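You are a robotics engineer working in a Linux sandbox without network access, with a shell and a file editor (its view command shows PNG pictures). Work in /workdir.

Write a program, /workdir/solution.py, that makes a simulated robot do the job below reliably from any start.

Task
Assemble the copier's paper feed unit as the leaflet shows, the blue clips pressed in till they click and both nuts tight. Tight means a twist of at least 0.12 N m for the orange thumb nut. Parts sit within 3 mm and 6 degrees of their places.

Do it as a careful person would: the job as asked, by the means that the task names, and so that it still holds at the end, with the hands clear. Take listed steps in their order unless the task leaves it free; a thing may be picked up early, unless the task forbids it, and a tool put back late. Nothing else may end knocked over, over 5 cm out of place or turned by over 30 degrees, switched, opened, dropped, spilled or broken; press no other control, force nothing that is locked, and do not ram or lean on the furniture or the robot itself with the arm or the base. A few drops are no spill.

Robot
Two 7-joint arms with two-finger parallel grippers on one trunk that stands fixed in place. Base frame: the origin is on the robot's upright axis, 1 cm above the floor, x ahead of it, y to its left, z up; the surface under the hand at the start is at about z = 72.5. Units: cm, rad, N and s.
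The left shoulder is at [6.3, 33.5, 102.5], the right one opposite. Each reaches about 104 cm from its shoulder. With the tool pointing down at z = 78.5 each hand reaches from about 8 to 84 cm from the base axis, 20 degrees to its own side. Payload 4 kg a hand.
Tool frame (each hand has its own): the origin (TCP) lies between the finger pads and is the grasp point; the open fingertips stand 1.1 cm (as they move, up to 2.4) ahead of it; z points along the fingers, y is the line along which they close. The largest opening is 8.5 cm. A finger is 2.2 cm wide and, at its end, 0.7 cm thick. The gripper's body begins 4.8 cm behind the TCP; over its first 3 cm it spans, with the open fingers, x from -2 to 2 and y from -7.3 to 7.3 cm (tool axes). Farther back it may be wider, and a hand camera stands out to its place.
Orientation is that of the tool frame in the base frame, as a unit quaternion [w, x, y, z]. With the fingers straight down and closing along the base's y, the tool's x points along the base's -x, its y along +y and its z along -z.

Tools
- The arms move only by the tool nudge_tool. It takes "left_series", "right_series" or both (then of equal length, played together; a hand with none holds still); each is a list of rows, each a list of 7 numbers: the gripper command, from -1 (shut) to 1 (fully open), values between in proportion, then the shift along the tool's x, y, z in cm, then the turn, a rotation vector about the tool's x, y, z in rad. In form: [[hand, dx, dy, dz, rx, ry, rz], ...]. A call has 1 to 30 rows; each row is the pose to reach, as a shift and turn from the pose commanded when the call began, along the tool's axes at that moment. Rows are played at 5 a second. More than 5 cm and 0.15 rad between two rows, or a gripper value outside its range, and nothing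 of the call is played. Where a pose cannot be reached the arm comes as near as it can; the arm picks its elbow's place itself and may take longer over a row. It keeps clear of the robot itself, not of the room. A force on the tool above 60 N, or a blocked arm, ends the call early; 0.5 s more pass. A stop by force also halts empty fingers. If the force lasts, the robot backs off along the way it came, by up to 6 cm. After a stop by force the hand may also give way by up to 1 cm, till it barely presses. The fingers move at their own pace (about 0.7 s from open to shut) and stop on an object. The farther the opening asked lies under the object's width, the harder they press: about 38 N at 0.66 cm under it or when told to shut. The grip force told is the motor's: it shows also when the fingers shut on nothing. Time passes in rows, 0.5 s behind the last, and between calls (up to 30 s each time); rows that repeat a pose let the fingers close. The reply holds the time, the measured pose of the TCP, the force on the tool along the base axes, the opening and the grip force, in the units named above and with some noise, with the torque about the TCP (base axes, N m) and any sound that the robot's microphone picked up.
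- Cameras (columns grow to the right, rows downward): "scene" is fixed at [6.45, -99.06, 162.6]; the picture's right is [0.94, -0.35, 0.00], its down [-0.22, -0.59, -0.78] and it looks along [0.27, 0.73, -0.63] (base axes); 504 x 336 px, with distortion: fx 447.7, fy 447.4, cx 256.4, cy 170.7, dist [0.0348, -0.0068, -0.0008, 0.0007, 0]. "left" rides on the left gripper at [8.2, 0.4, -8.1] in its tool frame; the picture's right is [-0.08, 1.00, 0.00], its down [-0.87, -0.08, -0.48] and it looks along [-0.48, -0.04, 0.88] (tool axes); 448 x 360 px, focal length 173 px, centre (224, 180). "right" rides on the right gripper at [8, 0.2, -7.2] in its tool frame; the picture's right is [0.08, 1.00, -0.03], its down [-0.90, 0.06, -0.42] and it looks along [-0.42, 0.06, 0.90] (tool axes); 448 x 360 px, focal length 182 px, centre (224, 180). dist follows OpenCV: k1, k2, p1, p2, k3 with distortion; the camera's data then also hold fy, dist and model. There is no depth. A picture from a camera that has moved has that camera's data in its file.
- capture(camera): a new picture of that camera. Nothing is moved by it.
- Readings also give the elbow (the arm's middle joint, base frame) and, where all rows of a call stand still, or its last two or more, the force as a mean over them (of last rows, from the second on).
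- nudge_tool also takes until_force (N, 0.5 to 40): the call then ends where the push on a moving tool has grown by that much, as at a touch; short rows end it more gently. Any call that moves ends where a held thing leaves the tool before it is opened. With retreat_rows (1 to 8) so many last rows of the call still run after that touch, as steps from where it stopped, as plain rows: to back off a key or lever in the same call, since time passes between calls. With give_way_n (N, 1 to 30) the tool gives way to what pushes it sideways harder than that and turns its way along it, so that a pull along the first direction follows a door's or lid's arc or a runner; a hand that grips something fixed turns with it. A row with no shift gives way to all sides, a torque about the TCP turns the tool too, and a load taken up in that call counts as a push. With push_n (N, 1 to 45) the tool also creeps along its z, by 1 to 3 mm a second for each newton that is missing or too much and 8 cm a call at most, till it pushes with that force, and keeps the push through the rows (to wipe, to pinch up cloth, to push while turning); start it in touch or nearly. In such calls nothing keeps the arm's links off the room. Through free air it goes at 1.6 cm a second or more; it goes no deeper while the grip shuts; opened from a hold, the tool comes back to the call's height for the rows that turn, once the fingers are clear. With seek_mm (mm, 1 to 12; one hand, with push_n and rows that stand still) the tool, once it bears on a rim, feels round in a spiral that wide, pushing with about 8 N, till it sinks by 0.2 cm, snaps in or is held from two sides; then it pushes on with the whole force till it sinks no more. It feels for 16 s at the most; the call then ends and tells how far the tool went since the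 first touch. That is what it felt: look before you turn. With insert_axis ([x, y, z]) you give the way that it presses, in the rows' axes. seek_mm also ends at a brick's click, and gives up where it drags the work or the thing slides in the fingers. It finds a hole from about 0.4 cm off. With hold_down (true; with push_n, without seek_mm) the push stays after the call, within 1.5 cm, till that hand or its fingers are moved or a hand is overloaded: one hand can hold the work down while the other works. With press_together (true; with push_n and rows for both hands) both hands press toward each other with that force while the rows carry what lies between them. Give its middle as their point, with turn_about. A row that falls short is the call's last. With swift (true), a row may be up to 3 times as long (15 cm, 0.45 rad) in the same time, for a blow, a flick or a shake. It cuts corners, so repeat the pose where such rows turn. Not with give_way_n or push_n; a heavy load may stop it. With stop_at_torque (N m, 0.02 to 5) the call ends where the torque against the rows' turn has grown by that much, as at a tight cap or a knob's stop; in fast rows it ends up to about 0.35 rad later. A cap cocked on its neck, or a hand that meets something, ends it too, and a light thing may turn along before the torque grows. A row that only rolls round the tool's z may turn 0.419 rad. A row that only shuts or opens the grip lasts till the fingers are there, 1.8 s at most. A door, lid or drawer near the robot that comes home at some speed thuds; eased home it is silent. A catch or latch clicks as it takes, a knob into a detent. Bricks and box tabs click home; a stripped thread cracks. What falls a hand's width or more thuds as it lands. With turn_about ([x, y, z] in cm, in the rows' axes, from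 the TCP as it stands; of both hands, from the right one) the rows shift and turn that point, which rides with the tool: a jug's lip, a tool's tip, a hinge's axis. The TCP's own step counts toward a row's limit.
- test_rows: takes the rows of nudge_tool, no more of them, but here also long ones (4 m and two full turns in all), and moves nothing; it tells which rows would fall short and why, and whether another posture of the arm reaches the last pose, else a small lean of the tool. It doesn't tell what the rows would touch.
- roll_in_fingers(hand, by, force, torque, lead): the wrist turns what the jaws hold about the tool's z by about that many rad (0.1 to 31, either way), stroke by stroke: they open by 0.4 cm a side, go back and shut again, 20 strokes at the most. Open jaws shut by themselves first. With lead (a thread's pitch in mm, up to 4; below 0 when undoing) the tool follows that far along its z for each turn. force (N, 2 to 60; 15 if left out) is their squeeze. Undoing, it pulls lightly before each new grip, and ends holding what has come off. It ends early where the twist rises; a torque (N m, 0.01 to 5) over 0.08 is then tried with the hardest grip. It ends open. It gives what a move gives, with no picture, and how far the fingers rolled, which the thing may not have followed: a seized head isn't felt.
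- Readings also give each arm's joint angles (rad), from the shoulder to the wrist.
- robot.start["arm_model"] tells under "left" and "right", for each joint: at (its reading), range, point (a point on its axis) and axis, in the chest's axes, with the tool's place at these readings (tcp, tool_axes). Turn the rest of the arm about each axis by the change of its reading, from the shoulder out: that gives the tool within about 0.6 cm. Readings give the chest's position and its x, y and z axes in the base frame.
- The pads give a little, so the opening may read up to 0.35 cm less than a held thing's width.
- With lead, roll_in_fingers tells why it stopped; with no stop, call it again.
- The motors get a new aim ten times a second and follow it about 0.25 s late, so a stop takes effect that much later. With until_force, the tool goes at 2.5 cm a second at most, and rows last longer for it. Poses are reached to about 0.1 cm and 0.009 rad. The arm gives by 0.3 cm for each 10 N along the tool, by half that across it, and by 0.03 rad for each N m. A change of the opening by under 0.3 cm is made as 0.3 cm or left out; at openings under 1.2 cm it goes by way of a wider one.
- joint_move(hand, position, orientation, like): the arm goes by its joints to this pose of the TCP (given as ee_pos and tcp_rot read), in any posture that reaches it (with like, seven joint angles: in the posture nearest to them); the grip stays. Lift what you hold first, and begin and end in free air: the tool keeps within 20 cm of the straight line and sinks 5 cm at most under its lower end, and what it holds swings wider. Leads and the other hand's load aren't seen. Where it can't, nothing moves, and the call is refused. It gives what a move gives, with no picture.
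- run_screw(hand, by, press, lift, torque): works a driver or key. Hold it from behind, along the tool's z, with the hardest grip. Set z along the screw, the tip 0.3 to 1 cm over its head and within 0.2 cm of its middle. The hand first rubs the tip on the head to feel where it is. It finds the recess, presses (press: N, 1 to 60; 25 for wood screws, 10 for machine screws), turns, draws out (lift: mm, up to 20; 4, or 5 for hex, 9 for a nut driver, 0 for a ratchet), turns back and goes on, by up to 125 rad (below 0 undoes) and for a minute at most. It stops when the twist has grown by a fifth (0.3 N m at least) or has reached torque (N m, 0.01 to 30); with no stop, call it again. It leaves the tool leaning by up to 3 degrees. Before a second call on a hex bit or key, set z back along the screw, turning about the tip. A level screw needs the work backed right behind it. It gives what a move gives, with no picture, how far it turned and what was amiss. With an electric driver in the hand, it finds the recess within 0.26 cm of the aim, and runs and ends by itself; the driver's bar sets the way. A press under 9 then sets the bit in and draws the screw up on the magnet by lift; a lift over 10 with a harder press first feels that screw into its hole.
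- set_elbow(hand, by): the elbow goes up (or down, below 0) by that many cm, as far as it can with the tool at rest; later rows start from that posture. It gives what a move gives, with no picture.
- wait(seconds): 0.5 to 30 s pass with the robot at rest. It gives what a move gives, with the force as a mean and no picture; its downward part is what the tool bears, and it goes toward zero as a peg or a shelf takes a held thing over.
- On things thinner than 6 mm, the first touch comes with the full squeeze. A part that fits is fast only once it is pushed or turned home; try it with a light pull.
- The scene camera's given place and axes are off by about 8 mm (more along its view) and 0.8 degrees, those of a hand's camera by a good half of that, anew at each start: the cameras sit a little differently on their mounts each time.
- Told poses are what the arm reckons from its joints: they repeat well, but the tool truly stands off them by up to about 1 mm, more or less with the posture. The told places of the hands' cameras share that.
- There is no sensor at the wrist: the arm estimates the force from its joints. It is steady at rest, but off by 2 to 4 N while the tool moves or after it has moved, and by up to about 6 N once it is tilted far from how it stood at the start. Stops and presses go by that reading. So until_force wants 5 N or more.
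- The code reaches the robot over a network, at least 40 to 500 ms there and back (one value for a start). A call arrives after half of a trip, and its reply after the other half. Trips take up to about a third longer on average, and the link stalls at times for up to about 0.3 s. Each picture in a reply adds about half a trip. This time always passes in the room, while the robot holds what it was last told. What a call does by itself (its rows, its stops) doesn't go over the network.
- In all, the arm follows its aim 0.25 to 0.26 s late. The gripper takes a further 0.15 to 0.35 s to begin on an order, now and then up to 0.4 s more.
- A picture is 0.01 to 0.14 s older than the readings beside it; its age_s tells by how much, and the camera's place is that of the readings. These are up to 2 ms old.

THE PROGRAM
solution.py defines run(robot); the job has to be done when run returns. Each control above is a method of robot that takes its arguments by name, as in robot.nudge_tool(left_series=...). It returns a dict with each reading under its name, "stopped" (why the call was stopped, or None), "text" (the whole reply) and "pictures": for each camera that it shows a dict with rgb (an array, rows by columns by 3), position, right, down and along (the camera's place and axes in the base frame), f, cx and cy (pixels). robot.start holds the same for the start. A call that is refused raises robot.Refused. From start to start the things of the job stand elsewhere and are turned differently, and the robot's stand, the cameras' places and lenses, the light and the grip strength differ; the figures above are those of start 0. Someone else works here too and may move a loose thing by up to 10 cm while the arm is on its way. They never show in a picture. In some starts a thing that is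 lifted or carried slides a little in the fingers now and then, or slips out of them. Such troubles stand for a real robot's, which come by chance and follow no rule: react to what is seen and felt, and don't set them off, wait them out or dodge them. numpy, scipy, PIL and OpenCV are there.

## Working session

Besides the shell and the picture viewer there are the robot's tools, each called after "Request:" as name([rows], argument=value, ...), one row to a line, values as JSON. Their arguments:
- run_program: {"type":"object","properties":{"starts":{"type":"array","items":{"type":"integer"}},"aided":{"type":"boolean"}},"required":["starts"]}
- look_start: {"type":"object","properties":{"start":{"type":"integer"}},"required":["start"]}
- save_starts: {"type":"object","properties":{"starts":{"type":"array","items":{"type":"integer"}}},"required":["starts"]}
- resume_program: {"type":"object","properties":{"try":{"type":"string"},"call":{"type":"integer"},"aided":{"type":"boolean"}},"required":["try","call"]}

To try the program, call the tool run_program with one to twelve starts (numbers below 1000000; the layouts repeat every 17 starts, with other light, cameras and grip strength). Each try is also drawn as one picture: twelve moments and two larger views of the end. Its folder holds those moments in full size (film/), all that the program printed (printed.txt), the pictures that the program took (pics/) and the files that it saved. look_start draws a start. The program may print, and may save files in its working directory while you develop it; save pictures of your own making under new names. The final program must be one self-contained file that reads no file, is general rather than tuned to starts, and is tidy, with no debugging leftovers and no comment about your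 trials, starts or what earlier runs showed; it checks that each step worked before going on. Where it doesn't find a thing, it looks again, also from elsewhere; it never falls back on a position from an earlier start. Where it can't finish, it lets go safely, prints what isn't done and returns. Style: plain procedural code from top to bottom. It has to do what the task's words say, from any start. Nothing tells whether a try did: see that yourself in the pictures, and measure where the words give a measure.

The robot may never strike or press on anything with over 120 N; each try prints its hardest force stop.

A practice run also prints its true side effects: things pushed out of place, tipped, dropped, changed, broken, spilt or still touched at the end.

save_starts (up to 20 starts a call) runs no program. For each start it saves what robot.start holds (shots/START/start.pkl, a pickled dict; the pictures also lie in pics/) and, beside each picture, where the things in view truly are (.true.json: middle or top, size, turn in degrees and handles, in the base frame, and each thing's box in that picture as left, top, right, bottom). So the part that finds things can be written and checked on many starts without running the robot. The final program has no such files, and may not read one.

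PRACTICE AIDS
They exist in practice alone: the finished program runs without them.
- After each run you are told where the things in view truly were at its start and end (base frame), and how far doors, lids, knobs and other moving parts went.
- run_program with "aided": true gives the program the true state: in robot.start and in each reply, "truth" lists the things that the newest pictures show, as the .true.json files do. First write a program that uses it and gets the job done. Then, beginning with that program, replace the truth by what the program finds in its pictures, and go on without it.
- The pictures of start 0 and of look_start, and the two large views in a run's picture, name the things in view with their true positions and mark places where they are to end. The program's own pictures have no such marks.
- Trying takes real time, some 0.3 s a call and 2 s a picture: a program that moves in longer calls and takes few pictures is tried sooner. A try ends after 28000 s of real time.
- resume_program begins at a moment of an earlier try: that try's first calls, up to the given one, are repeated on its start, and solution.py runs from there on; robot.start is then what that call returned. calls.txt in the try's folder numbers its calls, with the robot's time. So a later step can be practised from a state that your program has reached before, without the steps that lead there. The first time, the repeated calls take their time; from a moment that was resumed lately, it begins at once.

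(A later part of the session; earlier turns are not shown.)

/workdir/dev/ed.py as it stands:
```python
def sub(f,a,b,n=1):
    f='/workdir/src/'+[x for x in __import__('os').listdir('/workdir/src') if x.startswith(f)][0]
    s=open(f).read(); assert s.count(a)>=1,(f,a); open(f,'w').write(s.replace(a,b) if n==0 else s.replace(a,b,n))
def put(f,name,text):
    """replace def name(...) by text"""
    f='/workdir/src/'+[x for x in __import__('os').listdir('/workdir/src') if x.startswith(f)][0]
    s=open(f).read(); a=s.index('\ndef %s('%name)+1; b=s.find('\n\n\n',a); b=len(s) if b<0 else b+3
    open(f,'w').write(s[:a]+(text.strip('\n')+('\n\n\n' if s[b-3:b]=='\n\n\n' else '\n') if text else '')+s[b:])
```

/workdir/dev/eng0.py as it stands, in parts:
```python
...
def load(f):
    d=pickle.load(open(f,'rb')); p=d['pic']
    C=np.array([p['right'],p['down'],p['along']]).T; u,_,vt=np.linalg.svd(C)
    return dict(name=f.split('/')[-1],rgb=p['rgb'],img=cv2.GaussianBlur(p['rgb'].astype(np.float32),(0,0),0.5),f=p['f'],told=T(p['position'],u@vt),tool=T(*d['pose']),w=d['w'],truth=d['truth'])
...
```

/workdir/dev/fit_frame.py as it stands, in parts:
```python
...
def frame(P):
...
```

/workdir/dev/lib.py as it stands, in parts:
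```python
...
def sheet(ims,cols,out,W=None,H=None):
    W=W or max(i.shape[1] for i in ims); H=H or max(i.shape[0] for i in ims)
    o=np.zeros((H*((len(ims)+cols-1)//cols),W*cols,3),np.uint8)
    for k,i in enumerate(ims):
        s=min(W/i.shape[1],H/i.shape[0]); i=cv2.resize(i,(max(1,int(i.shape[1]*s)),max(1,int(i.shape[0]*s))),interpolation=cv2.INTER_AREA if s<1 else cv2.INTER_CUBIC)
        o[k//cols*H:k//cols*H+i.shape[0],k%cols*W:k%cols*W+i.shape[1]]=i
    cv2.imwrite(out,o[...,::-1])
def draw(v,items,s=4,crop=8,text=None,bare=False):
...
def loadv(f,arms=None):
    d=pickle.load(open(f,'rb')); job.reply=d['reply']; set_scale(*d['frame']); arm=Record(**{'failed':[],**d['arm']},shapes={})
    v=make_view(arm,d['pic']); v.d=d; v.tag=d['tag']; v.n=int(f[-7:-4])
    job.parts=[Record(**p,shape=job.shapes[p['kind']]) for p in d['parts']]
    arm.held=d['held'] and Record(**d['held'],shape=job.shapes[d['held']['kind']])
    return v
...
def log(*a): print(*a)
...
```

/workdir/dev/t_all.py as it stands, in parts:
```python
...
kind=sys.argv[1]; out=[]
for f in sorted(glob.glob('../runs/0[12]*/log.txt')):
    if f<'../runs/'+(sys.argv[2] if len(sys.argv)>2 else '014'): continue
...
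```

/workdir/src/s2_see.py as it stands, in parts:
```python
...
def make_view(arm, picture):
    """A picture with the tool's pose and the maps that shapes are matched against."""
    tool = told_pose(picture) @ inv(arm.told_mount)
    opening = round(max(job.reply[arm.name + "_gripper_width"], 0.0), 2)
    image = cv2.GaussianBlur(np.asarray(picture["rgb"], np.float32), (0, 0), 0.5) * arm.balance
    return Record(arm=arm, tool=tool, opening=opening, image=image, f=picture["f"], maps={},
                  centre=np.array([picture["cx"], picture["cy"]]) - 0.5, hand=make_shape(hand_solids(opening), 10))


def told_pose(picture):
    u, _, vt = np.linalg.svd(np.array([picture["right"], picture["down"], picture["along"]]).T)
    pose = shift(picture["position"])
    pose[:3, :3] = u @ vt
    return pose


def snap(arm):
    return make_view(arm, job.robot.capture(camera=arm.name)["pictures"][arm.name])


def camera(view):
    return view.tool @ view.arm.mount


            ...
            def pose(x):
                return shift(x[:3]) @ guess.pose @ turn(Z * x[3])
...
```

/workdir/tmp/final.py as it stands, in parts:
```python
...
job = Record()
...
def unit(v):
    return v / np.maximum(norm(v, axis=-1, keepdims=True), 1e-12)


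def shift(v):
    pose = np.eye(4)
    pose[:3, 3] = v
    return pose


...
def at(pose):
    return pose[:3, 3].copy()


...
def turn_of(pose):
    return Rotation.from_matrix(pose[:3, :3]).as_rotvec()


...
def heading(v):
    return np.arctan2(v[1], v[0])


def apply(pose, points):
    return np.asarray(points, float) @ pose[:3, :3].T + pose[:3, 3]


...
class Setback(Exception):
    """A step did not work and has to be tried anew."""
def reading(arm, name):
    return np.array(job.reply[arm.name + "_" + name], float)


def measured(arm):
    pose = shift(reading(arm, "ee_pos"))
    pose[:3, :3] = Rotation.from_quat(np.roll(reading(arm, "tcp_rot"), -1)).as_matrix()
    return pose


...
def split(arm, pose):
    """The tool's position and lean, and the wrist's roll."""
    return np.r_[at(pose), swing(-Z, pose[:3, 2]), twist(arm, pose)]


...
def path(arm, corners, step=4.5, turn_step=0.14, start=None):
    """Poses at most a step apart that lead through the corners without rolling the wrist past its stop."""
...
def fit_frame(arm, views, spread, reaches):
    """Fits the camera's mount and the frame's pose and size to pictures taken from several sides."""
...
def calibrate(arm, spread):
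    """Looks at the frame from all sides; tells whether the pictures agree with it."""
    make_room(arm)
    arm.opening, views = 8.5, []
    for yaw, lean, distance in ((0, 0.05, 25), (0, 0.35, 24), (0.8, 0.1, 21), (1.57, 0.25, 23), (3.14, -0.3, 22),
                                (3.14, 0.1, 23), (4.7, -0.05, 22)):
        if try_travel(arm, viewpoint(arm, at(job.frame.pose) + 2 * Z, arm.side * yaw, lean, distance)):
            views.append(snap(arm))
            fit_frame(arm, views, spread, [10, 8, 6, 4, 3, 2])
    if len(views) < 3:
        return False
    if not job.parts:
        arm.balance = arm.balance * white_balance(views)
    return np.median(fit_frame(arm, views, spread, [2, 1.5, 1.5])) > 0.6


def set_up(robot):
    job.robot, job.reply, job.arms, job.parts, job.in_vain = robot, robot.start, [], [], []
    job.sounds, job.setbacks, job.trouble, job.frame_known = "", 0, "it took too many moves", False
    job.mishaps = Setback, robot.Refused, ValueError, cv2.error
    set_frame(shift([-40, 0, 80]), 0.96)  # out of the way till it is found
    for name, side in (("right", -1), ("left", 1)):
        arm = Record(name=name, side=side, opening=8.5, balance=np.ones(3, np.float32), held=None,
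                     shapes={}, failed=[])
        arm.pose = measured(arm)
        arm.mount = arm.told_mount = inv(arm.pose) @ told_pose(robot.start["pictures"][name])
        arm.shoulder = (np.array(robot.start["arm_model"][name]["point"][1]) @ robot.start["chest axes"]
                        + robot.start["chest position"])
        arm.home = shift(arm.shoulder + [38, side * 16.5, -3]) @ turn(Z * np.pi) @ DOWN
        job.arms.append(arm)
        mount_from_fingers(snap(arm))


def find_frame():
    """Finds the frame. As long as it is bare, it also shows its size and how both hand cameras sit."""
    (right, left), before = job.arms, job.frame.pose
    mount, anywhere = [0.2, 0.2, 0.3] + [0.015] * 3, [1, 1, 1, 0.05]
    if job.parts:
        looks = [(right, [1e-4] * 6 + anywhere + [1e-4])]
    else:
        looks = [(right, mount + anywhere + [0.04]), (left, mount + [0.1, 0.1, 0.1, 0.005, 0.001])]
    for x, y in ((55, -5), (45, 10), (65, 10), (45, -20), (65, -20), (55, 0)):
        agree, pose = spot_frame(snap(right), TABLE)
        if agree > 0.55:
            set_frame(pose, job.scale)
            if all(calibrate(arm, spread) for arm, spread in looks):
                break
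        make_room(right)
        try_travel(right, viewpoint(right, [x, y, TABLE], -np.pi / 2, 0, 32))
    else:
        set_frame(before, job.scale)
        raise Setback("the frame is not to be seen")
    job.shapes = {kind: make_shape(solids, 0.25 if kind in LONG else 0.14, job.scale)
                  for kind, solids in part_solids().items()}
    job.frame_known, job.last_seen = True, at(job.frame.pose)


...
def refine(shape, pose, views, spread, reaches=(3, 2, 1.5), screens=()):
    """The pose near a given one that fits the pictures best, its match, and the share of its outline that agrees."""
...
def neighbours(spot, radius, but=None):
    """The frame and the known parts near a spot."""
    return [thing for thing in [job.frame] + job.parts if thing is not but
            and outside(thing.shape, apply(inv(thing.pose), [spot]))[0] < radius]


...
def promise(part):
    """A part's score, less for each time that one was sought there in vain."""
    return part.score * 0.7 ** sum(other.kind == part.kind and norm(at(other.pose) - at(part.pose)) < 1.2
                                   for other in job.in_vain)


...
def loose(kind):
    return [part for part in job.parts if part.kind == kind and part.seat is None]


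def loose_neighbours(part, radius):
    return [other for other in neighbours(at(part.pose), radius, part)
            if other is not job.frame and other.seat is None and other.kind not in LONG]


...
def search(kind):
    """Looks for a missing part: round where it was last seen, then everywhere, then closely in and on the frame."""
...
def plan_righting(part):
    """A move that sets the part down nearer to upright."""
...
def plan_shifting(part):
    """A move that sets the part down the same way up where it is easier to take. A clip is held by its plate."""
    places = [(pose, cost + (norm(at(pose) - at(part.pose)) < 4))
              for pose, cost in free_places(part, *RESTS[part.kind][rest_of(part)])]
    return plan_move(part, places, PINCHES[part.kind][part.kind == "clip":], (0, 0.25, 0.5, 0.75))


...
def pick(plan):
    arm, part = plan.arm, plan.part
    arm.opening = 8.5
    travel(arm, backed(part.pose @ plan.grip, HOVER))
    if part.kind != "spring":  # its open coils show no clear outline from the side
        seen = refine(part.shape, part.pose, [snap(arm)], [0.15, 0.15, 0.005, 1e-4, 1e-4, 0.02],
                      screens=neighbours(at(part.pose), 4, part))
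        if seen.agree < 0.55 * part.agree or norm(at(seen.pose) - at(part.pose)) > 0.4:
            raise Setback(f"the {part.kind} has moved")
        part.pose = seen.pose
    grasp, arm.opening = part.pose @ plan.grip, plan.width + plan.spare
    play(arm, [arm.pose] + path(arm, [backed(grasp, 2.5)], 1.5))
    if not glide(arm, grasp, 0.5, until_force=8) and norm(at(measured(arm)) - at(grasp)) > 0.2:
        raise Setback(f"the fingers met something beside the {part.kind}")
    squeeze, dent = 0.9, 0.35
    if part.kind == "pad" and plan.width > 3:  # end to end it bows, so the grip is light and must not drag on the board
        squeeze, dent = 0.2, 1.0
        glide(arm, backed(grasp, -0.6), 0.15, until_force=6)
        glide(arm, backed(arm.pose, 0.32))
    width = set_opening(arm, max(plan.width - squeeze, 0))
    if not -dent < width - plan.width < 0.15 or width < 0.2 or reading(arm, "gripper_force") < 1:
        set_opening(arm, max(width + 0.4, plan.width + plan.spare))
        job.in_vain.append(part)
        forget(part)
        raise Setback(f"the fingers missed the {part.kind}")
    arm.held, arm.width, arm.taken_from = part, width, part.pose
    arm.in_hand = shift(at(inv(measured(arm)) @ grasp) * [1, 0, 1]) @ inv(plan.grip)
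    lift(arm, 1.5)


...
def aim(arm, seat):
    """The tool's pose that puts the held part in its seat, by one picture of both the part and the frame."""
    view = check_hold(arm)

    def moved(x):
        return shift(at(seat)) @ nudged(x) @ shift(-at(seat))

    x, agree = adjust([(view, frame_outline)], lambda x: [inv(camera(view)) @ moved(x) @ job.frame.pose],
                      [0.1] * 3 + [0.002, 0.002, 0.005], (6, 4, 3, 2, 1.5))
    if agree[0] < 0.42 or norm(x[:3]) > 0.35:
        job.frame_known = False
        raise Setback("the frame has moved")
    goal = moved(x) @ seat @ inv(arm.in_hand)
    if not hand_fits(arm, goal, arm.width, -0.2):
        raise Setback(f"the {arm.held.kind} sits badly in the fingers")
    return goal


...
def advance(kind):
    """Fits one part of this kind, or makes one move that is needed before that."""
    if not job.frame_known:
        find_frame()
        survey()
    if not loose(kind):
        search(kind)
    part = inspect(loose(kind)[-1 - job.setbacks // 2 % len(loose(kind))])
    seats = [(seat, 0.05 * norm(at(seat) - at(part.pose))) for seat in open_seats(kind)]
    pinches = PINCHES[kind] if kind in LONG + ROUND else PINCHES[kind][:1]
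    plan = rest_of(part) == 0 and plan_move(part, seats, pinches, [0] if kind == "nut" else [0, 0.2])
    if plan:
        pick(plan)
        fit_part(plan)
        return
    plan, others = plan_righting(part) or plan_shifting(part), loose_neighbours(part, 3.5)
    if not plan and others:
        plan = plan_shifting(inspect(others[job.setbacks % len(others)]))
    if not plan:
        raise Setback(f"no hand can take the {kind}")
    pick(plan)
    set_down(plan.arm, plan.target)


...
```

```bash
cd /workdir && grep -E "plan|SETBACK|grip|inspect|hover|frame \[" runs/027_start207/log.txt | cut -c1-150 | head -105 | sed -e 's/  */ /g' | awk '{ if ($3=="plan") print $1,$2,$3,$4,$5,$6; else print }'
```

```text
131 c107 inspect spring 36 ([9.7, -10.19, 0.6], 0, 0, 5.6, 0.58, 'T[0.0, -0.0, 0.2] t0')
131 c108 plan fit right [-0.
140 c112 grip 1.28 1.28 68.6
144 c114 SETBACK the spring slipped
158 c134 inspect spring 42 ([8.21, -9.91, 0.6], 0, 0, 5.3, 0.62, 'T[-0.0, -0.0, 0.2] t0')
158 c135 plan fit right [
175 c139 grip 0.44 1.28 0.0
176 c140 SETBACK the fingers missed the spring
191 c159 inspect spring 48 ([13.42, -8.43, 0.6], 0, 0, 5.4, 0.55, 'T[-0.0, -0.0, 0.2] t0')
191 c160 plan fit right [-0.
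201 c164 grip 1.24 1.28 64.7
209 c168 frame [ 0.082 0.119 0.315 -0.001 0.001 0.008] [0.956]
210 c170 frame [ 0.099 0.12 0.284 -0. 0. 0.008] [0.93]
222 c181 inspect pad 53 ([3.91, -10.57, 1.3], 0, 0, 14.4, 0.59, 'T[-0.0, -0.0, -0.1] t0')
222 c182 plan fit right [
227 c184 hover 54 [ 0.001 0.04 -0. ] 0.86 0.86
232 c187 grip 1.76 1.75 81.3
235 c190 frame [ 0.117 0.112 0.302 -0.001 0.001 0.007] [0.923]
237 c192 frame [ 0.129 0.1 0.309 -0.001 0.001 0.009] [0.877]
256 c207 inspect bearing 59 ([-28.64, -15.37, 0.87], 0, 0, 4.4, 0.83, 'T[0.1, 0.2, 0.2] t0')
256 c208 plan fit left [
259 c210 hover 60 [0.013 0.022 0. ] 0.86 0.92
265 c213 grip 1.44 1.47 78.0
268 c216 frame [-0.118 -0.072 0.05 -0.003 0. 0.003] [0.682]
270 c218 frame [-0.057 -0.061 0.036 -0.001 0. 0.002] [0.656]
294 c234 inspect bearing 65 ([-24.67, -19.59, 0.29], 0, 0, 5.2, 0.64, 'T[0.1, 0.1, 0.2] t0')
294 c235 plan fit left [
298 c237 hover 66 [0.035 0.085 0. ] 0.88 0.82
304 c240 grip 1.44 1.47 79.9
309 c243 frame [-0.102 0.001 -0.005 -0.002 -0. 0. ] [0.735]
311 c245 frame [-0.087 -0.009 -0.011 -0.002 0. 0.001] [0.694]
332 c256 frame [-0.14 -0.004 -0.01 -0.002 0. 0.003] [0.761]
334 c258 frame [-0.163 -0.013 -0.02 -0.002 0. 0.003] [0.684]
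360 c274 inspect bearing 73 ([12.25, 13.67, 0.88], 0, 0, 7.0, 0.89, 'T[-0.0, 0.1, 0.1] t0')
360 c275 plan fit right [0.
363 c277 hover 74 [-0.068 0.2 0. ] 0.93 1.01
370 c280 grip 1.44 1.47 75.1
374 c283 frame [ 0.108 0.163 -0.116 -0.001 -0. 0.006] [0.609]
376 c285 frame [ 0.165 0.043 0.27 0.003 -0. 0.008] [0.922]
407 c304 inspect bearing 79 ([36.0, 3.27, 0.88], 0, 0, 8.4, 0.83, 'T[0.0, 0.0, 0.2] t0')
407 c305 plan fit right [-0.
410 c307 hover 80 [-0.052 -0.033 0. ] 0.93 0.92
415 c310 grip 1.44 1.47 71.4
419 c313 frame [ 0.213 0.009 0.246 0.003 -0.001 0.01 ] [0.803]
420 c315 frame [ 0.174 -0.002 0.249 0.003 -0. 0.008] [0.811]
442 c326 frame [ 0.119 0.015 0.284 0.003 -0. 0.005] [0.824]
443 c328 frame [ 0.107 -0.001 0.244 0.003 -0. 0.006] [0.82]
464 c337 SETBACK the bearing did not go in
480 c351 inspect bearing 87 ([36.09, 3.39, 0.88], 0, 0, 7.7, 0.79, 'T[0.0, 0.1, 0.2] t0')
480 c352 plan fit right [
482 c354 hover 88 [-0.092 0.048 0. ] 0.94 0.97
488 c357 grip 1.48 1.47 66.6
492 c360 frame [ 0.083 0.051 0.283 0.003 -0. 0.008] [0.867]
493 c362 frame [0.101 0.026 0.279 0.003 0. 0.006] [0.824]
527 c381 inspect green shaft 93 ([-26.13, 9.14, 2.8], 0, 0, 9.0, 0.57, 'T[0.0, 0.1, 0.1] t9')
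527 c382 plan fit left [-0.389
532 c384 hover 94 [-0.089 0.02 0. ] 0.63 1.82
538 c387 grip 2.48 2.51 91.2
543 c390 frame [ 0.058 -0.037 -0.031 -0. 0. 0.003] [0.789]
544 c392 frame [ 0.098 -0.066 -0.021 0. 0. 0.003] [0.742]
562 c404 inspect black shaft 99 ([25.97, 9.53, 3.05], 0, 0, 13.4, 0.68, 'T[-0.1, 0.0, -0.1] t9')
562 c405 plan fit right [0.972
566 c407 hover 100 [-0.022 0.042 0.002] 0.78 1.29
572 c410 grip 0.76 0.78 93.6
577 c413 frame [ 0.139 0.136 0.292 0. -0. 0.012] [0.788]
577 c413 SETBACK the frame has moved
687 c508 inspect black shaft 131 ([26.15, 9.09, 2.71], 0, 0, 13.7, 0.65, 'T[-0.1, 0.0, -0.1] t9')
687 c509 plan fit right [0.973
691 c511 hover 132 [-0.027 -0.051 0.002] 0.76 1.23
697 c514 grip 0.76 0.78 93.4
702 c517 frame [ 0.021 0.023 -0.05 -0. 0.001 -0.001] [0.85]
704 c519 frame [ 0.014 0.04 -0.027 -0.001 0. -0.001] [0.784]
717 c530 inspect clip 137 ([-1.95, -14.59, 0.65], 1, 96, 8.9, 0.79, 'T[0.0, 0.0, -0.1] t96')
722 c532 plan move clip left
728 c534 hover 138 [-0.238 -0.272 -0.001] 0.48 0.76
734 c537 grip 0.84 1.71 0.1
735 c538 SETBACK the fingers missed the clip
744 c545 inspect clip 140 ([-13.87, -12.76, 0.65], 1, 96, 6.7, 0.58, 'T[0.0, 0.1, -0.1] t96')
744 c546 plan move clip left
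751 c548 hover 141 [ 0.013 -0.002 -0. ] 0.87 1.01
757 c551 grip 2.92 2.92 92.0
775 c565 inspect clip 144 ([-1.98, -14.38, 0.65], 1, 96, 9.2, 0.82, 'T[0.0, -0.0, -0.1] t96')
780 c567 plan move clip left
786 c569 hover 145 [-0.253 -0.322 -0.001] 0.45 0.77
786 c569 SETBACK the clip has moved
798 c577 inspect clip 147 ([-1.97, -14.38, 0.65], 1, 96, 9.7, 0.78, 'T[0.0, 0.0, -0.1] t96')
803 c579 plan move clip left
808 c581 hover 148 [-0.263 -0.352 -0.001] 0.46 0.7
808 c581 SETBACK the clip has moved
815 c588 inspect clip 150 ([-18.03, -14.0, 0.65], 1, 96, 6.7, 0.71, 'T[0.1, 0.2, -0.1] t96')
819 c590 plan move clip right
826 c593 hover 151 [ 0.11 0.038 -0. ] 0.66 0.93
832 c596 grip 1.76 1.71 78.1
857 c611 inspect clip 154 ([-9.96, -14.03, 0.93], 0, 0, 7.2, 0.64, 'T[-0.0, 0.1, -0.1] t0')
857 c612 plan fit left [0.
861 c614 hover 155 [ 0.003 -0.094 -0. ] 0.72 0.86
867 c617 grip 1.76 1.71 67.8
871 c620 frame [-0.033 -0.08 -0.275 0. 0.001 -0.003] [0.793]
872 c622 frame [-0.036 -0.064 -0.302 0. 0.001 -0.005] [0.67]
892 c636 inspect clip 159 ([-1.98, -14.39, 0.65], 1, 96, 9.4, 0.84, 'T[0.0, -0.0, -0.1] t96')
897 c638 plan move clip left
902 c640 hover 160 [-0.259 -0.411 -0.001] 0.51 0.66
902 c640 SETBACK the clip has moved
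913 c648 inspect clip 162 ([-1.94, -14.39, 0.65], 1, 96, 8.9, 0.78, 'T[0.0, 0.0, -0.1] t96')
919 c650 plan move clip left
```

```bash
cd /workdir/dev && cat > t_cal.py <<'E'
from lib import *
for d in sys.argv[1:]:
    V=[]
    for f in sorted(glob.glob(d+'/v*.pkl'))[:19]:
        v=loadv(f); V.append(v)
        m=inv(v.arm.told_mount)@v.arm.mount
        print(v.n,v.arm.name,v.tag,at(v.tool).round(1),'mount',at(m),turn_of(m),'frame',at(job.frame.pose),'%.4f %.4f'%(heading(job.frame.pose[:,0]),v.d['frame'][1]))
        T=[t for t in v.d['truth'] if 'frame' in t['name']]
    print([ (t['centre'],t['yaw']) for v in V for t in v.d['truth'] if 'frame' in t['name']][:1])
E
python t_cal.py ../runs/027_start207 | sed -e 's/  */ /g'
```

```text
1 right [ 50.5 -20. 105.4] mount [-0. 0. 0.] [ 0. -0. -0.] frame [-40. 0. 80.] 0.0000 0.9600
2 left [ 51.4 17.4 100.9] mount [-0. -0. 0.] [-0. -0. -0.] frame [-40. 0. 80.] 0.0000 0.9600
3 right spring [ 50.5 -20. 105.4] mount [-0.57 0.169 0.431] [ 0. -0. -0.] frame [-40. 0. 80.] 0.0000 0.9600
4 right spring [58.6 -3.1 93.4] mount [-0.57 0.169 0.431] [ 0. -0. -0.] frame [59.414 -3.498 75.23 ] -1.5987 0.9600
5 right spring [54.5 -2.7 91.7] mount [-0.597 0.155 0.431] [-0.001 0.003 0.001] frame [59.517 -3.108 75.264] -1.5990 0.9598
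6 right spring [59.8 -2.7 89.4] mount [-0.602 0.137 0.442] [-0.003 0.003 0.001] frame [59.703 -3.104 74.83 ] -1.5991 0.9755
7 right spring [60. -0.1 90.9] mount [-0.593 0.151 0.432] [-0.002 0.003 0.001] frame [59.682 -3.12 74.829] -1.5997 0.9755
8 right spring [54.9 -3.6 89.3] mount [-0.589 0.149 0.433] [-0.002 0.002 0.001] frame [59.688 -3.131 74.833] -1.6004 0.9752
9 right spring [60.6 -3.5 91.1] mount [-0.6 0.139 0.441] [-0.003 0.003 0. ] frame [59.702 -3.141 74.859] -1.5992 0.9745
10 right spring [59.4 -1.7 90.1] mount [-0.594 0.142 0.441] [-0.003 0.002 0. ] frame [59.715 -3.161 74.804] -1.5992 0.9767
11 left spring [58.1 -2.7 92.7] mount [-0.405 0.462 0.279] [-0. -0. -0.] frame [59.705 -3.162 74.823] -1.5979 0.9758
12 left spring [54.1 -2.7 90.5] mount [-0.467 0.511 0.26 ] [ 0.004 0.005 -0.001] frame [59.669 -3.193 74.559] -1.6004 0.9752
13 left spring [58.7 -3.4 88.6] mount [-0.451 0.513 0.262] [ 0.005 0.003 -0.001] frame [59.677 -3.234 74.529] -1.6021 0.9750
14 left spring [55.6 -3.7 88.9] mount [-0.434 0.544 0.249] [ 0.008 0.002 -0. ] frame [59.618 -3.248 74.517] -1.6031 0.9747
15 left spring [61.2 -3.8 90.4] mount [-0.394 0.539 0.247] [ 0.008 -0.001 0. ] frame [59.636 -3.283 74.534] -1.6061 0.9744
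16 left spring [60.1 -4.2 89.6] mount [-0.392 0.541 0.245] [ 0.008 -0.001 0.001] frame [59.624 -3.268 74.546] -1.6068 0.9739
17 left survey [42.6 3.9 87.5] mount [-0.39 0.523 0.243] [ 0.006 -0.001 0.002] frame [59.619 -3.252 74.581] -1.6073 0.9724
18 left survey [56.8 3.4 87.6] mount [-0.39 0.523 0.243] [ 0.006 -0.001 0.002] frame [59.619 -3.252 74.581] -1.6073 0.9724
19 left survey [67.5 2.9 87.1] mount [-0.39 0.523 0.243] [ 0.006 -0.001 0.002] frame [59.619 -3.252 74.581] -1.6073 0.9724
[([59.7, -3.2, 78.0], -92.0)]
```

```bash
cd /workdir/dev && cat > t_cal2.py <<'E'
from lib import *
import re
for d in sorted(glob.glob('../runs/0[12]*')):
    if d<'../runs/016' or not os.path.exists(d+'/v020.pkl'): continue
    D=[pickle.load(open(f,'rb')) for f in sorted(glob.glob(d+'/v*.pkl'))[3:22]]
    a=[x for x in D if x['arm']['name']=='left'][0]; b=[x for x in D if x['tag']=='survey']
    if not b: continue
    b=b[0]; T=[t['centre'] for x in D for t in x['truth'] if 'frame' in t['name']]
    A,B=a['frame'][0],b['frame'][0]
    X_={'right':[],'left':[]}; arm=None
    for l in open(d+'/log.txt'):
        m=re.search(r'plan fit (\w+)',l)
        if m: arm=m[1]
        m=re.search(r' frame \[(.*?)\]',l)
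        if m: X_[arm].append(np.array(m[1].split(),float))
    print(d[9:].replace('start',''),'L-R',(at(B)-at(A)).round(2),'%.3f'%(heading(B[:,0])-heading(A[:,0])),'zerr R %.2f'%(A[2,3]+3.36*a['frame'][1]-T[0][2]) if T else '',*[k[0]+str(np.median(v,0)[:3].round(2))+'sd%.2f'%np.std(v,0)[:3].max() for k,v in X_.items() if v])
E
python t_cal2.py | sed -e 's/  */ /g'
```

```text
16_1 L-R [0.08 0.03 0.05] 0.000 zerr R -0.11
16_8 L-R [-0.04 0.01 -0.01] -0.001 zerr R 0.02
17_10 L-R [-0.02 0.12 0.04] 0.005 zerr R 0.01 r[ 0.05 -0.12 -0.1 ]sd0.04 l[ 0.02 0.03 -0.02]sd0.06
17_11 L-R [-0.02 0.01 -0.06] 0.001 zerr R -0.01 r[ 0.02 -0.02 0.01]sd0.05 l[-0.02 0.02 0. ]sd0.06
17_12 L-R [ 0.14 0.05 -0.02] -0.003 zerr R 0.07 r[-0.15 -0.03 0.03]sd0.03 l[-0.06 0.06 -0.01]sd0.05
17_14 L-R [0.04 0.09 0. ] 0.000 zerr R -0.06 r[-0.05 -0.08 -0.03]sd0.04 l[ 0.01 0. -0.02]sd0.04
17_16 L-R [ 0.02 -0. -0.03] 0.000 zerr R -0.02 r[ 0.01 -0.01 -0.02]sd0.05 l[0.01 0. 0.01]sd0.02
17_9 L-R [ 0.01 0.05 -0.04] -0.002 zerr R 0.05 r[-0.02 -0.06 0.09]sd0.04 l[-0.03 0.03 -0.02]sd0.08
18_0 L-R [-0.02 0.02 0.01] -0.002 zerr R -0.05 r[ 0.03 -0.01 0.01]sd0.03 l[-0.03 -0.01 -0.03]sd0.04
18_1 L-R [0.08 0.01 0.03] 0.004 zerr R -0.06 r[-0.08 -0.02 -0.05]sd0.04 l[ 0.04 -0. -0. ]sd0.03
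18_2 L-R [ 0.12 0.07 -0.06] -0.003 zerr R -0.03 r[-0.07 -0.06 0.01]sd0.04 l[-0. -0. 0.01]sd0.06
18_3 L-R [-0.02 -0.01 -0.04] 0.002 zerr R 0.05 r[ 0. -0.01 -0.04]sd0.05 l[-0. -0.01 -0.02]sd0.02
18_4 L-R [-0.13 0.01 -0.06] -0.011 zerr R 0.04 r[ 0.1 -0.04 -0.02]sd0.06 l[-0.01 -0.01 -0.03]sd0.12
18_5 L-R [ 0.02 -0.01 -0.02] 0.001 zerr R 0.03 r[-0.06 -0.06 -0.07]sd0.07 l[-0.03 0.02 -0.02]sd0.03
20_10 L-R [-0.01 0.1 0.01] 0.004 zerr R 0.04
20_3 L-R [-0.05 -0.01 0.04] -0.001 zerr R 0.01
20_4 L-R [-0.12 0.02 -0.13] -0.007 zerr R 0.06 r[ 0.1 -0.04 0.02]sd0.01
21_11 L-R [-0.03 0.02 -0.06] -0.000 zerr R -0.02 r[0.02 0. 0.01]sd0.04 l[-0.02 0.02 0.02]sd0.07
21_13 L-R [ 0.01 0.04 -0.09] 0.002 zerr R 0.01 r[-0.01 -0.02 0.03]sd0.02
21_15 L-R [ 0.08 -0.12 -0.06] 0.004 zerr R -0.03 r[-0.08 0.08 0.03]sd0.04 l[ 0. 0.01 -0.02]sd0.04
21_5 L-R [ 0. -0. 0.05] -0.002 zerr R 0.05 r[-0.07 -0.06 -0.09]sd0.06 l[-0. -0. -0.03]sd0.05
21_7 L-R [ 0.02 -0.02 -0.11] 0.003 zerr R 0.01 l[-0. -0.04 0.04]sd0.01
21_8 L-R [-0.03 0. 0.01] 0.000 zerr R 0.00
23_11 L-R [-0.02 0.01 -0.07] 0.002 zerr R -0.01 r[-0.04 -0.02 -0.02]sd0.06 l[-0.02 0.01 0. ]sd0.06
23_13 L-R [ 0.03 0.06 -0.05] -0.001 zerr R -0.04 r[-0.03 -0.06 0.04]sd0.01
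23_15 L-R [ 0.09 -0.11 -0.09] 0.001 zerr R -0.03 r[-0.08 0.09 0.07]sd0.07 l[-0.03 -0.01 -0. ]sd0.03
23_5 L-R [0.01 0.01 0.1 ] 0.009 zerr R -0.12 r[-0.07 -0.03 0.01]sd0.07 l[0. 0.02 0.01]sd0.04
23_7 L-R [ 0.02 -0.02 -0.07] 0.004 zerr R -0.01 r[-0.09 0.03 -0.12]sd0.09 l[ 0.02 -0.03 0. ]sd0.04
23_8 L-R [-0.03 0.02 -0.01] 0.000 zerr R 0.00
24_102 L-R [-0.01 0.06 0.06] -0.002 zerr R -0.06 r[ 0.01 -0.09 -0.13]sd0.07 l[ 0.1 -0.13 -0.03]sd0.08
24_104 L-R [-0. -0.01 -0.01] 0.002 zerr R -0.08 r[-0.01 0.01 -0.03]sd0.04 l[-0.02 -0.05 0.01]sd0.04
24_105 L-R [ 0.04 -0.09 -0.02] -0.002 zerr R -0.00 r[-0.05 0.05 -0.06]sd0.08 l[0.02 0.02 0.02]sd0.08
24_108 L-R [-0. 0.12 -0.05] -0.000 zerr R 0.05 r[ 0.03 -0.11 0.02]sd0.04 l[ 0.02 -0.01 -0.03]sd0.03
24_111 L-R [ 0.04 -0.08 -0.02] -0.003 zerr R 0.01 r[-0.02 0.04 0.09]sd0.07 l[-0.01 -0. 0. ]sd0.08
24_114 L-R [-0. -0.06 0.05] -0.001 zerr R -0.06 r[-0.03 0.07 0. ]sd0.01
25_103 L-R [-0.04 -0.02 0. ] -0.003 zerr R -0.05 l[ 0.02 -0. 0.02]sd0.01
25_106 L-R [-0.09 -0.02 0.06] -0.002 zerr R -0.11 r[ 0.05 0.01 -0.05]sd0.02
25_112 L-R [ 0.01 -0.09 -0.09] -0.001 zerr R 0.12 r[-0.02 0.11 0.09]sd0.03 l[-0.01 -0.02 -0.01]sd0.04
25_114 L-R [ 0. -0.05 0.03] -0.003 zerr R -0.07 r[ 0.05 0.04 -0.01]sd0.05 l[-0.02 -0.03 0.01]sd0.05
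25_116 L-R [-0.01 0.12 -0.09] 0.011 zerr R -0.02 r[ 0.01 -0.02 -0.03]sd0.06 l[-0.02 -0. -0.02]sd0.08
25_118 L-R [-0.04 -0.08 -0.08] -0.004 zerr R -0.06 l[0.01 0.01 0.07]sd0.02
26_103 L-R [-0.03 -0.01 0.02] 0.001 zerr R -0.05 r[ 0.03 0.03 -0.01]sd0.04 l[ 0.01 0.03 -0. ]sd0.03
26_106 L-R [-0.07 -0.02 -0.03] 0.001 zerr R -0.09 r[ 0.02 -0.01 -0.02]sd0.06 l[-0.02 -0.02 0.04]sd0.05
26_109 L-R [ 0.05 -0.1 -0. ] -0.000 zerr R -0.02 r[-0.06 0.07 -0.03]sd0.03 l[0.04 0.01 0.01]sd0.05
26_114 L-R [ 0.01 -0.04 0.11] -0.001 zerr R -0.12 r[ 0.02 0.08 -0.04]sd0.05 l[ 0.03 -0. -0.01]sd0.04
26_117 L-R [-0. -0.01 -0.02] 0.003 zerr R -0.03 r[-0.02 0.02 -0.03]sd0.03 l[-0.01 0.01 -0. ]sd0.04
26_118 L-R [-0.09 -0.03 0.07] -0.006 zerr R -0.15 l[-0. 0.02 0.03]sd0.02
27_204 L-R [ 0.01 -0.1 0.02] -0.005 zerr R -0.04 r[-0.01 0.09 -0.05]sd0.05 l[-0.02 -0.05 0.02]sd0.04
27_205 L-R [0.01 0.03 0.01] 0.002 zerr R 0.01 r[ 0.01 -0.03 0.01]sd0.03 l[0.03 0. 0. ]sd0.05
27_206 L-R [ 0.02 -0.04 -0.03] -0.004 zerr R -0.03 r[-0.04 0.01 -0.04]sd0.05 l[-0.02 0. -0.03]sd0.09
27_207 L-R [-0.09 -0.09 -0.24] -0.009 zerr R 0.10 r[0.1 0.03 0.25]sd0.17 l[-0.07 -0.05 -0.02]sd0.12
27_208 L-R [-0.02 -0.01 -0.09] -0.002 zerr R 0.04 r[ 0.08 -0.01 0.1 ]sd0.04 l[ 0.03 -0.05 0.01]sd0.08
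27_209 L-R [0.01 0. 0.02] 0.004 zerr R -0.00 r[-0.03 0. -0. ]sd0.05 l[-0.01 -0. 0. ]sd0.03
27_210 L-R [-0.04 -0. -0.02] -0.003 zerr R 0.07 r[ 0.02 -0.01 -0.07]sd0.04 l[ 0.02 -0.02 -0.06]sd0.04
27_211 L-R [-0.01 0.05 -0.01] 0.005 zerr R -0.08 r[-0. -0.08 -0.07]sd0.06 l[ 0.02 -0.01 0. ]sd0.03
```

```bash
cd /workdir/dev && cat > t_hov.py <<'E'
from lib import *
ims=[]
kind=sys.argv[1]
for a in sys.argv[2:]:
    d,ns=a.split(':'); R,s=d.split('_')
    for n in ns.split(','):
        v=loadv('/workdir/runs/%03d_start%s/v%03d.pkl'%(int(R),s,int(n)))
        p=min(loose(kind),key=lambda p:norm(at(p.pose)-apply(v.tool,[0,0,7])))
        r=v.d['reply']; print(n,v.d['pic'].get('age_s'),'tool-measured',at(v.tool)-at(measured(v.arm)),'aim',at(v.arm.pose)-at(v.tool),r[v.arm.name+'_joint angles'],r[v.arm.name+'_wrist_force'],r['stopped'])
        ims+=[draw(v,[(p.shape,p.pose)],8,14),draw(v,[(q.shape,q.pose) for q in job.parts+[job.frame,job.fixtures]],2,0)]
sheet(ims,2,'/workdir/tmp/a.png',520,400)
E
python t_hov.py clip 27_207:138,199; grep -E "^(53[1-7]) " ../runs/027_start207/moves.txt | cut -c1-220
```

```text
138 0.117 tool-measured [-0.003 -0.013 -0.014] aim [0.017 0.    0.003] [0.955, 1.038, -0.414, 1.279, 0.918, 1.473, 0.581] [2.9, 1.4, 0.2] None
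199 0.107 tool-measured [-0.014  0.001 -0.002] aim [0.014 0.007 0.019] [0.826, 1.175, -0.717, 1.133, 1.098, 1.71, 0.482] [3.0, -0.2, 1.1] None
531 722.3 r nudge 13  [ 47.01 -14.73  24.58] F [2.5, -0.4, 1.8] w 8.53 0.1 q [-0.2, 0.3, 0.2, 1.7, -0.1, 1.2, 0.5] E 143 
533 728.1 l nudge 20  [  2.49 -18.     6.56] F [2.9, 1.4, 0.2] w 8.53 0.0 q [1.0, 1.0, -0.4, 1.3, 0.9, 1.5, 0.6] E 124 
535 730.5 l nudge 3  [  1.54 -17.19   4.59] F [1.9, -0.1, 1.0] w 2.72 0.1 q [0.9, 1.1, -0.4, 1.3, 1.0, 1.4, 0.6] E 123 
536 732.5 l nudge 6 {'until_force': 8} [  0.27 -16.29   2.61] F [1.2, -0.5, 0.5] w 2.72 0.0 q [0.9, 1.1, -0.4, 1.3, 1.0, 1.4, 0.5] E 122 
537 734.0 l nudge 2  [  0.28 -16.3    2.63] F [1.1, -0.5, 0.7] w 0.84 0.1 q [0.9, 1.1, -0.4, 1.3, 1.0, 1.4, 0.5] E 122 
```

View /workdir/tmp/a.png

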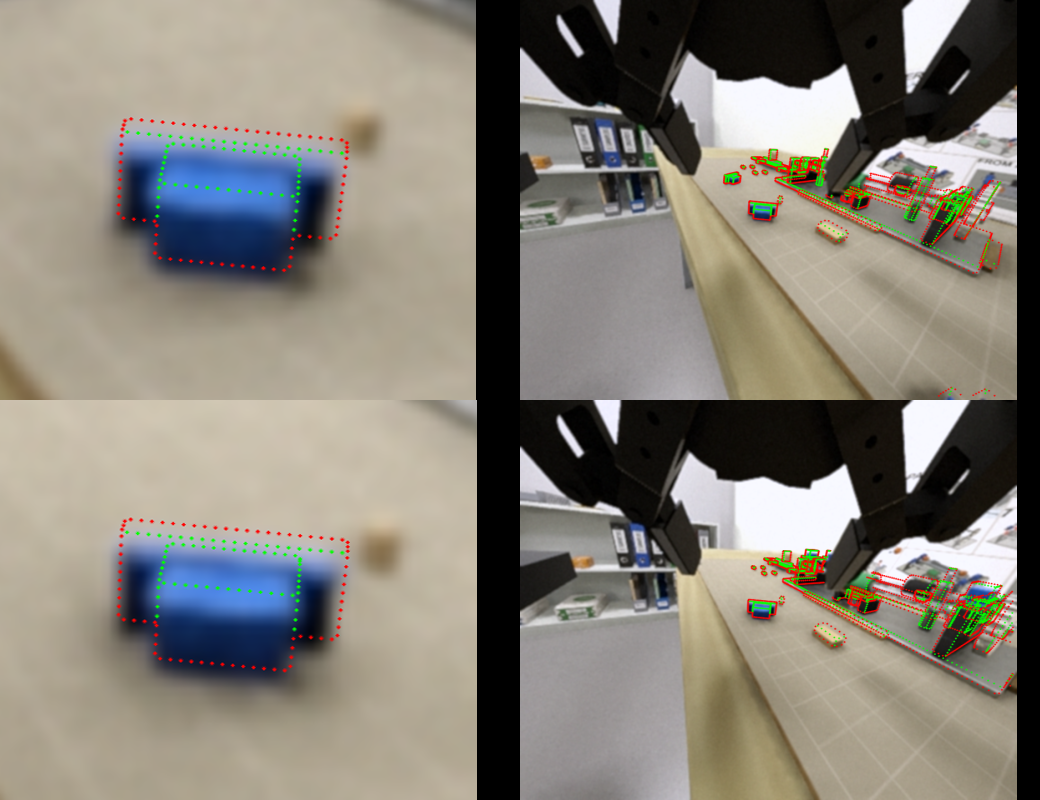

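```bash
cd /workdir/dev && cat > e_.py <<'E'
from ed import *
sub('s2','tool = told_pose(picture) @ inv(arm.told_mount)','tool = shift(arm.offset) @ told_pose(picture) @ inv(arm.told_mount)')
sub('s3','pose = shift(reading(arm, "ee_pos"))','pose = shift(reading(arm, "ee_pos") + arm.offset)')
sub('s3','''    return np.median(fit_frame(arm, views, spread, [2, 1.5, 1.5])) > 0.6
''','''    agree = fit_frame(arm, views, spread, [2, 1.5, 1.5])
    arm.sees_frame_at = at(job.frame.pose)
    return np.median(agree) > 0.6
''')
sub('s3','''                     shapes={}, failed=[])''','''                     offset=np.zeros(3), shapes={}, failed=[])''')
sub('s3','''        raise Setback("the frame is not to be seen")
''','''        raise Setback("the frame is not to be seen")
    gap = at(job.frame.pose) - right.sees_frame_at  # the two arms reckon their places a little differently
    right.offset, right.pose = right.offset + gap, shift(gap) @ right.pose
''')
sub('s4','''    return part.score * 0.7 ** sum(other.kind == part.kind and norm(at(other.pose) - at(part.pose)) < 1.2
                                   for other in job.in_vain)''','''    times = sum(other.kind == part.kind and norm(at(other.pose) - at(part.pose)) < 1.2 for other in job.in_vain)
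    return part.score * 0.7 ** min(times, 2)''')
sub('s4','less for each time that one was sought there in vain','less where one was sought in vain')
sub('s6','''        seen = refine(part.shape, part.pose, [snap(arm)], [0.15, 0.15, 0.005, 1e-4, 1e-4, 0.02],
                      screens=neighbours(at(part.pose), 4, part))
''','''        view = snap(arm)
        from_above = unit(at(camera(view)) - at(part.pose))[2] > 0.65
        seen = refine(part.shape, part.pose, [view], [0.15, 0.15, 0.005 if from_above else 0.15, 1e-4, 1e-4, 0.02],
                      screens=neighbours(at(part.pose), 4, part))
''')
sub('s6','norm(x[:3]) > 0.35','norm(x[:3]) > 0.4')
sub('s6','''    plan, others = plan_righting(part) or plan_shifting(part), loose_neighbours(part, 3.5)
''','''    first, second = (plan_shifting, plan_righting) if job.setbacks % 3 == 2 else (plan_righting, plan_shifting)
    plan, others = first(part) or second(part), loose_neighbours(part, 3.5)
''')
s=open('lib.py').read().replace("{'failed':[],","{'failed':[],'offset':np.zeros(3),"); open('lib.py','w').write(s)
E
python e_.py; cd ../runs; grep -h -B5 -E "SETBACK the fingers" 027_start210/log.txt | cut -c1-150; grep -h -B4 "SETBACK the bearing" 027_start208/log.txt | cut -c1-150; sed -n '/^407 c304/,/^464/p' 027_start207/log.txt | grep -E "hold|lowered|ring" | cut -c1-150 | head -14; grep -E "^(13[5-9]|140) " 027_start207/moves.txt | cut -c1-200
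```

```text
509 c379 == clip cpu 67
514 c385 inspect clip 97 ([4.02, 13.35, 0.66], 1, 96, 7.4, 0.82, 'T[0.0, 0.1, -0.0] t96')
514 c386 plan move clip right 2.96 [ 0.235 -0.     2.009] [-0.  0.  0.  2.] [45.957 -0.399 77.216 -0.     0.     0.     0.359]
521 c388 hover 98 [ 0.054  0.018 -0.   ] 0.88 0.95
526 c391 grip 2.0 2.96 0.0
528 c392 SETBACK the fingers missed the clip
238 c147 lowered [0.032 0.002 0.02 ]
242 c150 sits pad 46 [ 0.006 -0.014  0.038] 13.96 0.53 T[0.1, 0.1, -0.0] t0
242 c150 == bearing cpu 59
254 c157 inspect bearing 48 ([-34.23, -17.15, 0.77], 1, 105, 2.0, 0.6, 'T[1.6, -3.4, 0.1] t0')
254 c157 SETBACK the bearing is not where it was
407 c304 inspect bearing 79 ([36.0, 3.27, 0.88], 0, 0, 8.4, 0.83, 'T[0.0, 0.0, 0.2] t0')
419 c313 hold 81 ([-0.01, -0.0, -0.01], 0.0, 5.0, 0.69) ([0.0, 0.0, 0.3], -0.02, 1.7, 0.5)  T[0.1, -0.0, 0.2] t0
420 c315 hold 82 ([-0.0, 0.0, -0.0], -0.0, 5.3, 0.67) ([0.0, -0.0, -0.03], -0.01, 5.1, 0.73)  T[0.1, -0.0, 0.2] t0
423 c317 lowered [0.013 0.007 2.118]
426 c318 ring 0.06 [0.123 0.007 2.118] [ 0.8 -1.7  4.3]
429 c319 ring 0.1 [0.143 0.007 2.118] [ 0.4 -1.4  4.7]
431 c320 ring 0.14 [0.163 0.027 2.118] [ 0.4 -1.5  4.6]
434 c321 ring 0.18 [ 0.233 -0.013  2.098] [ 0.1 -2.6  4.4]
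436 c322 ring 0.23 [ 0.253 -0.023  2.098] [ 0.1 -2.1  5.7]
439 c323 ring 0.28 [ 0.313 -0.023  2.118] [-1.9 -1.9  4.9]
442 c326 hold 83 ([0.0, -0.0, -0.01], -0.0, 5.1, 0.69) ([0.0, -0.0, -0.03], -0.01, 4.9, 0.73)  T[0.1, -0.0, 0.2] t0
443 c328 hold 84 ([0.0, -0.0, -0.0], -0.0, 5.2, 0.67) ([0.0, -0.0, -0.02], -0.01, 5.0, 0.74)  T[0.1, -0.0, 0.2] t0
446 c330 lowered [0.03  0.047 2.113]
449 c331 ring 0.06 [0.08  0.007 2.143] [ 2.1 -1.1  5.1]
136 169.3 r nudge 7  [ 8.2  -9.89  7.65] F [1.9, -0.9, 0.8] w 8.53 0.0 q [0.6, 0.7, 0.2, 1.7, -0.2, 0.8, -1.2] E 135 
137 171.3 r nudge 3  [ 8.2  -9.88  5.2 ] F [2.4, -0.5, 2.3] w 2.32 0.0 q [0.6, 0.7, 0.2, 1.7, -0.2, 0.8, -1.2] E 134 
138 173.2 r nudge 6 {'until_force': 8} [ 8.21 -9.91  2.65] F [-0.5, 0.9, 2.7] w 2.32 0.0 q [0.6, 0.8, 0.2, 1.7, -0.2, 0.7, -1.2] E 133 
139 174.6 r nudge 2  [ 8.21 -9.9   2.66] F [-0.9, -0.4, 2.2] w 0.44 0.0 q [0.6, 0.8, 0.2, 1.7, -0.2, 0.7, -1.2] E 133 
140 176.2 r nudge 2  [ 8.21 -9.9   2.66] F [-0.5, -0.9, 2.0] w 2.32 0.5 q [0.6, 0.8, 0.2, 1.7, -0.2, 0.7, -1.2] E 133 
```

```bash
cd /workdir/dev && cat > t_aim.py <<'E'
from lib import *
ims=[]
for a in sys.argv[1:]:
    d,ns=a.split(':'); R,s=d.split('_')
    for n in ns.split(','):
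        v=loadv('/workdir/runs/%03d_start%s/v%03d.pkl'%(int(R),s,int(n)))
        P=v.tool@v.arm.in_hand
        print(n,apply(inv(job.frame.pose),at(P)),turn_of(inv(job.frame.pose)@P),at(v.arm.in_hand))
        im=draw(v,[(v.arm.held.shape,P)],8,26); ims+=[im]
sheet(ims,3,'/workdir/tmp/a.png',420,420)
E
python t_aim.py 27_207:82,84,90; cd ../runs; sed -n '/^360 c274/,/^407/p;/^449 c331/,/^527/p' 027_start207/log.txt | grep -E "plan|lowered|ring " | cut -c1-150; sed -n '/^294 c234/,/^360/p' 027_start207/log.txt | grep -E "plan|lowered|ring " | cut -c1-150
```

```text
82 [ 9.321 -2.114  6.286] [-0.007  0.006 -3.136] [-0.005 -0.001  2.098]
84 [ 9.322 -2.198  6.275] [ 0.002 -0.004 -3.141] [-0.005 -0.001  2.088]
90 [ 9.205 -2.227  6.247] [ 0.001  0.007 -3.139] [-0.008 -0.002  2.05 ]
360 c274 inspect bearing 73 ([12.25, 13.67, 0.88], 0, 0, 7.0, 0.89, 'T[-0.0, 0.1, 0.1] t0')
360 c275 plan fit right [0.    0.    2.059] [-0.    -0.     0.    -1.118] [ 0.     0.    -0.    -0.396]
379 c287 lowered [0.048 0.082 2.124]
382 c288 ring 0.06 [0.048 0.072 2.114] [ 1.2 -0.7  6.5]
384 c289 ring 0.1 [0.068 0.012 2.124] [ 1.8 -1.6  6.3]
387 c290 ring 0.14 [0.118 0.032 2.104] [ 1.4 -0.8  4.1]
390 c291 ring 0.18 [ 0.188 -0.008  2.114] [ 1.6 -1.   4.3]
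392 c292 ring 0.23 [ 0.218 -0.048  2.114] [ 1.3 -1.1  5.8]
395 c293 ring 0.28 [-0.042 -0.018  1.844] [-3.1 -1.8  1.7]
400 c295 lowered [-0.062  0.052 -0.206]
403 c298 sits bearing 77 [ 0.081  0.017 -0.065] 4.81 0.92 T[0.1, 0.0, -0.1] t0
403 c298 == bearing cpu 73
407 c304 inspect bearing 79 ([36.0, 3.27, 0.88], 0, 0, 8.4, 0.83, 'T[0.0, 0.0, 0.2] t0')
449 c331 ring 0.06 [0.08  0.007 2.143] [ 2.1 -1.1  5.1]
452 c332 ring 0.1 [ 0.06  -0.023  2.143] [ 1.2 -1.2  5.2]
455 c333 ring 0.14 [ 0.18  -0.013  2.113] [ 0.7 -2.1  4.8]
457 c334 ring 0.18 [ 0.17  -0.063  2.113] [ 1.2 -1.4  4.7]
460 c335 ring 0.23 [ 0.24  -0.013  2.113] [ 0.5 -1.   4.5]
462 c336 ring 0.28 [ 0.3   -0.073  2.123] [ 1.8 -0.1  5.9]
464 c337 SETBACK the bearing did not go in
472 c342 lowered [0.024 0.032 0.221]
477 c345 == bearing cpu 75
480 c351 inspect bearing 87 ([36.09, 3.39, 0.88], 0, 0, 7.7, 0.79, 'T[0.0, 0.1, 0.2] t0')
480 c352 plan fit right [ 0.    -0.     2.059] [ 0.    -0.     0.     0.413] [ 0.     0.    -0.    -0.429]
496 c364 lowered [0.093 0.029 2.091]
499 c365 ring 0.06 [0.093 0.029 2.091] [ 0.9 -2.2  5.3]
502 c366 ring 0.1 [ 0.103 -0.001  2.091] [ 1.2 -1.8  5.6]
504 c367 ring 0.14 [0.173 0.039 2.091] [-0.3 -1.1  5.7]
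507 c368 ring 0.18 [0.253 0.009 2.081] [ 0.  -0.9  5.9]
510 c369 ring 0.23 [-0.007 -0.051  1.851] [-2.7 -0.6  2.6]
514 c371 lowered [-0.027  0.039 -0.249]
517 c374 sits bearing 91 [ 0.127  0.005 -0.085] 3.91 0.96 T[0.1, -0.0, -0.1] t0
294 c234 inspect bearing 65 ([-24.67, -19.59, 0.29], 0, 0, 5.2, 0.64, 'T[0.1, 0.1, 0.2] t0')
294 c235 plan fit left [ 0.    -0.     2.269] [ 0.     0.    -0.     1.287] [ 0.    0.   -0.   -0.42]
314 c247 lowered [ 0.107 -0.03   2.303]
317 c248 ring 0.06 [0.147 0.01  2.303] [2.8 0.  5.1]
319 c249 ring 0.1 [0.137 0.    2.303] [ 2.6 -0.2  5.1]
322 c250 ring 0.14 [ 0.207 -0.02   2.283] [ 2.  -0.6  4.6]
325 c251 ring 0.18 [ 0.257 -0.02   2.323] [ 1.5 -0.8  4.6]
327 c252 ring 0.23 [ 0.277 -0.06   2.323] [ 2.1 -1.7  4.8]
330 c253 ring 0.28 [ 0.387 -0.06   2.303] [ 1.8 -1.1  5.2]
337 c260 lowered [ 0.127 -0.032  2.313]
340 c261 ring 0.06 [ 0.057 -0.042  2.333] [1.4 0.9 5.6]
342 c262 ring 0.1 [ 0.007 -0.012  2.123] [-0.3  0.1  2.6]
347 c264 lowered [ 0.017  0.028 -0.007]
351 c267 sits bearing 71 [ 0.047  0.032 -0.032] 2.81 0.78 T[0.2, 0.1, 0.2] t0
351 c267 == bearing cpu 72
360 c274 inspect bearing 73 ([12.25, 13.67, 0.88], 0, 0, 7.0, 0.89, 'T[-0.0, 0.1, 0.1] t0')
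```

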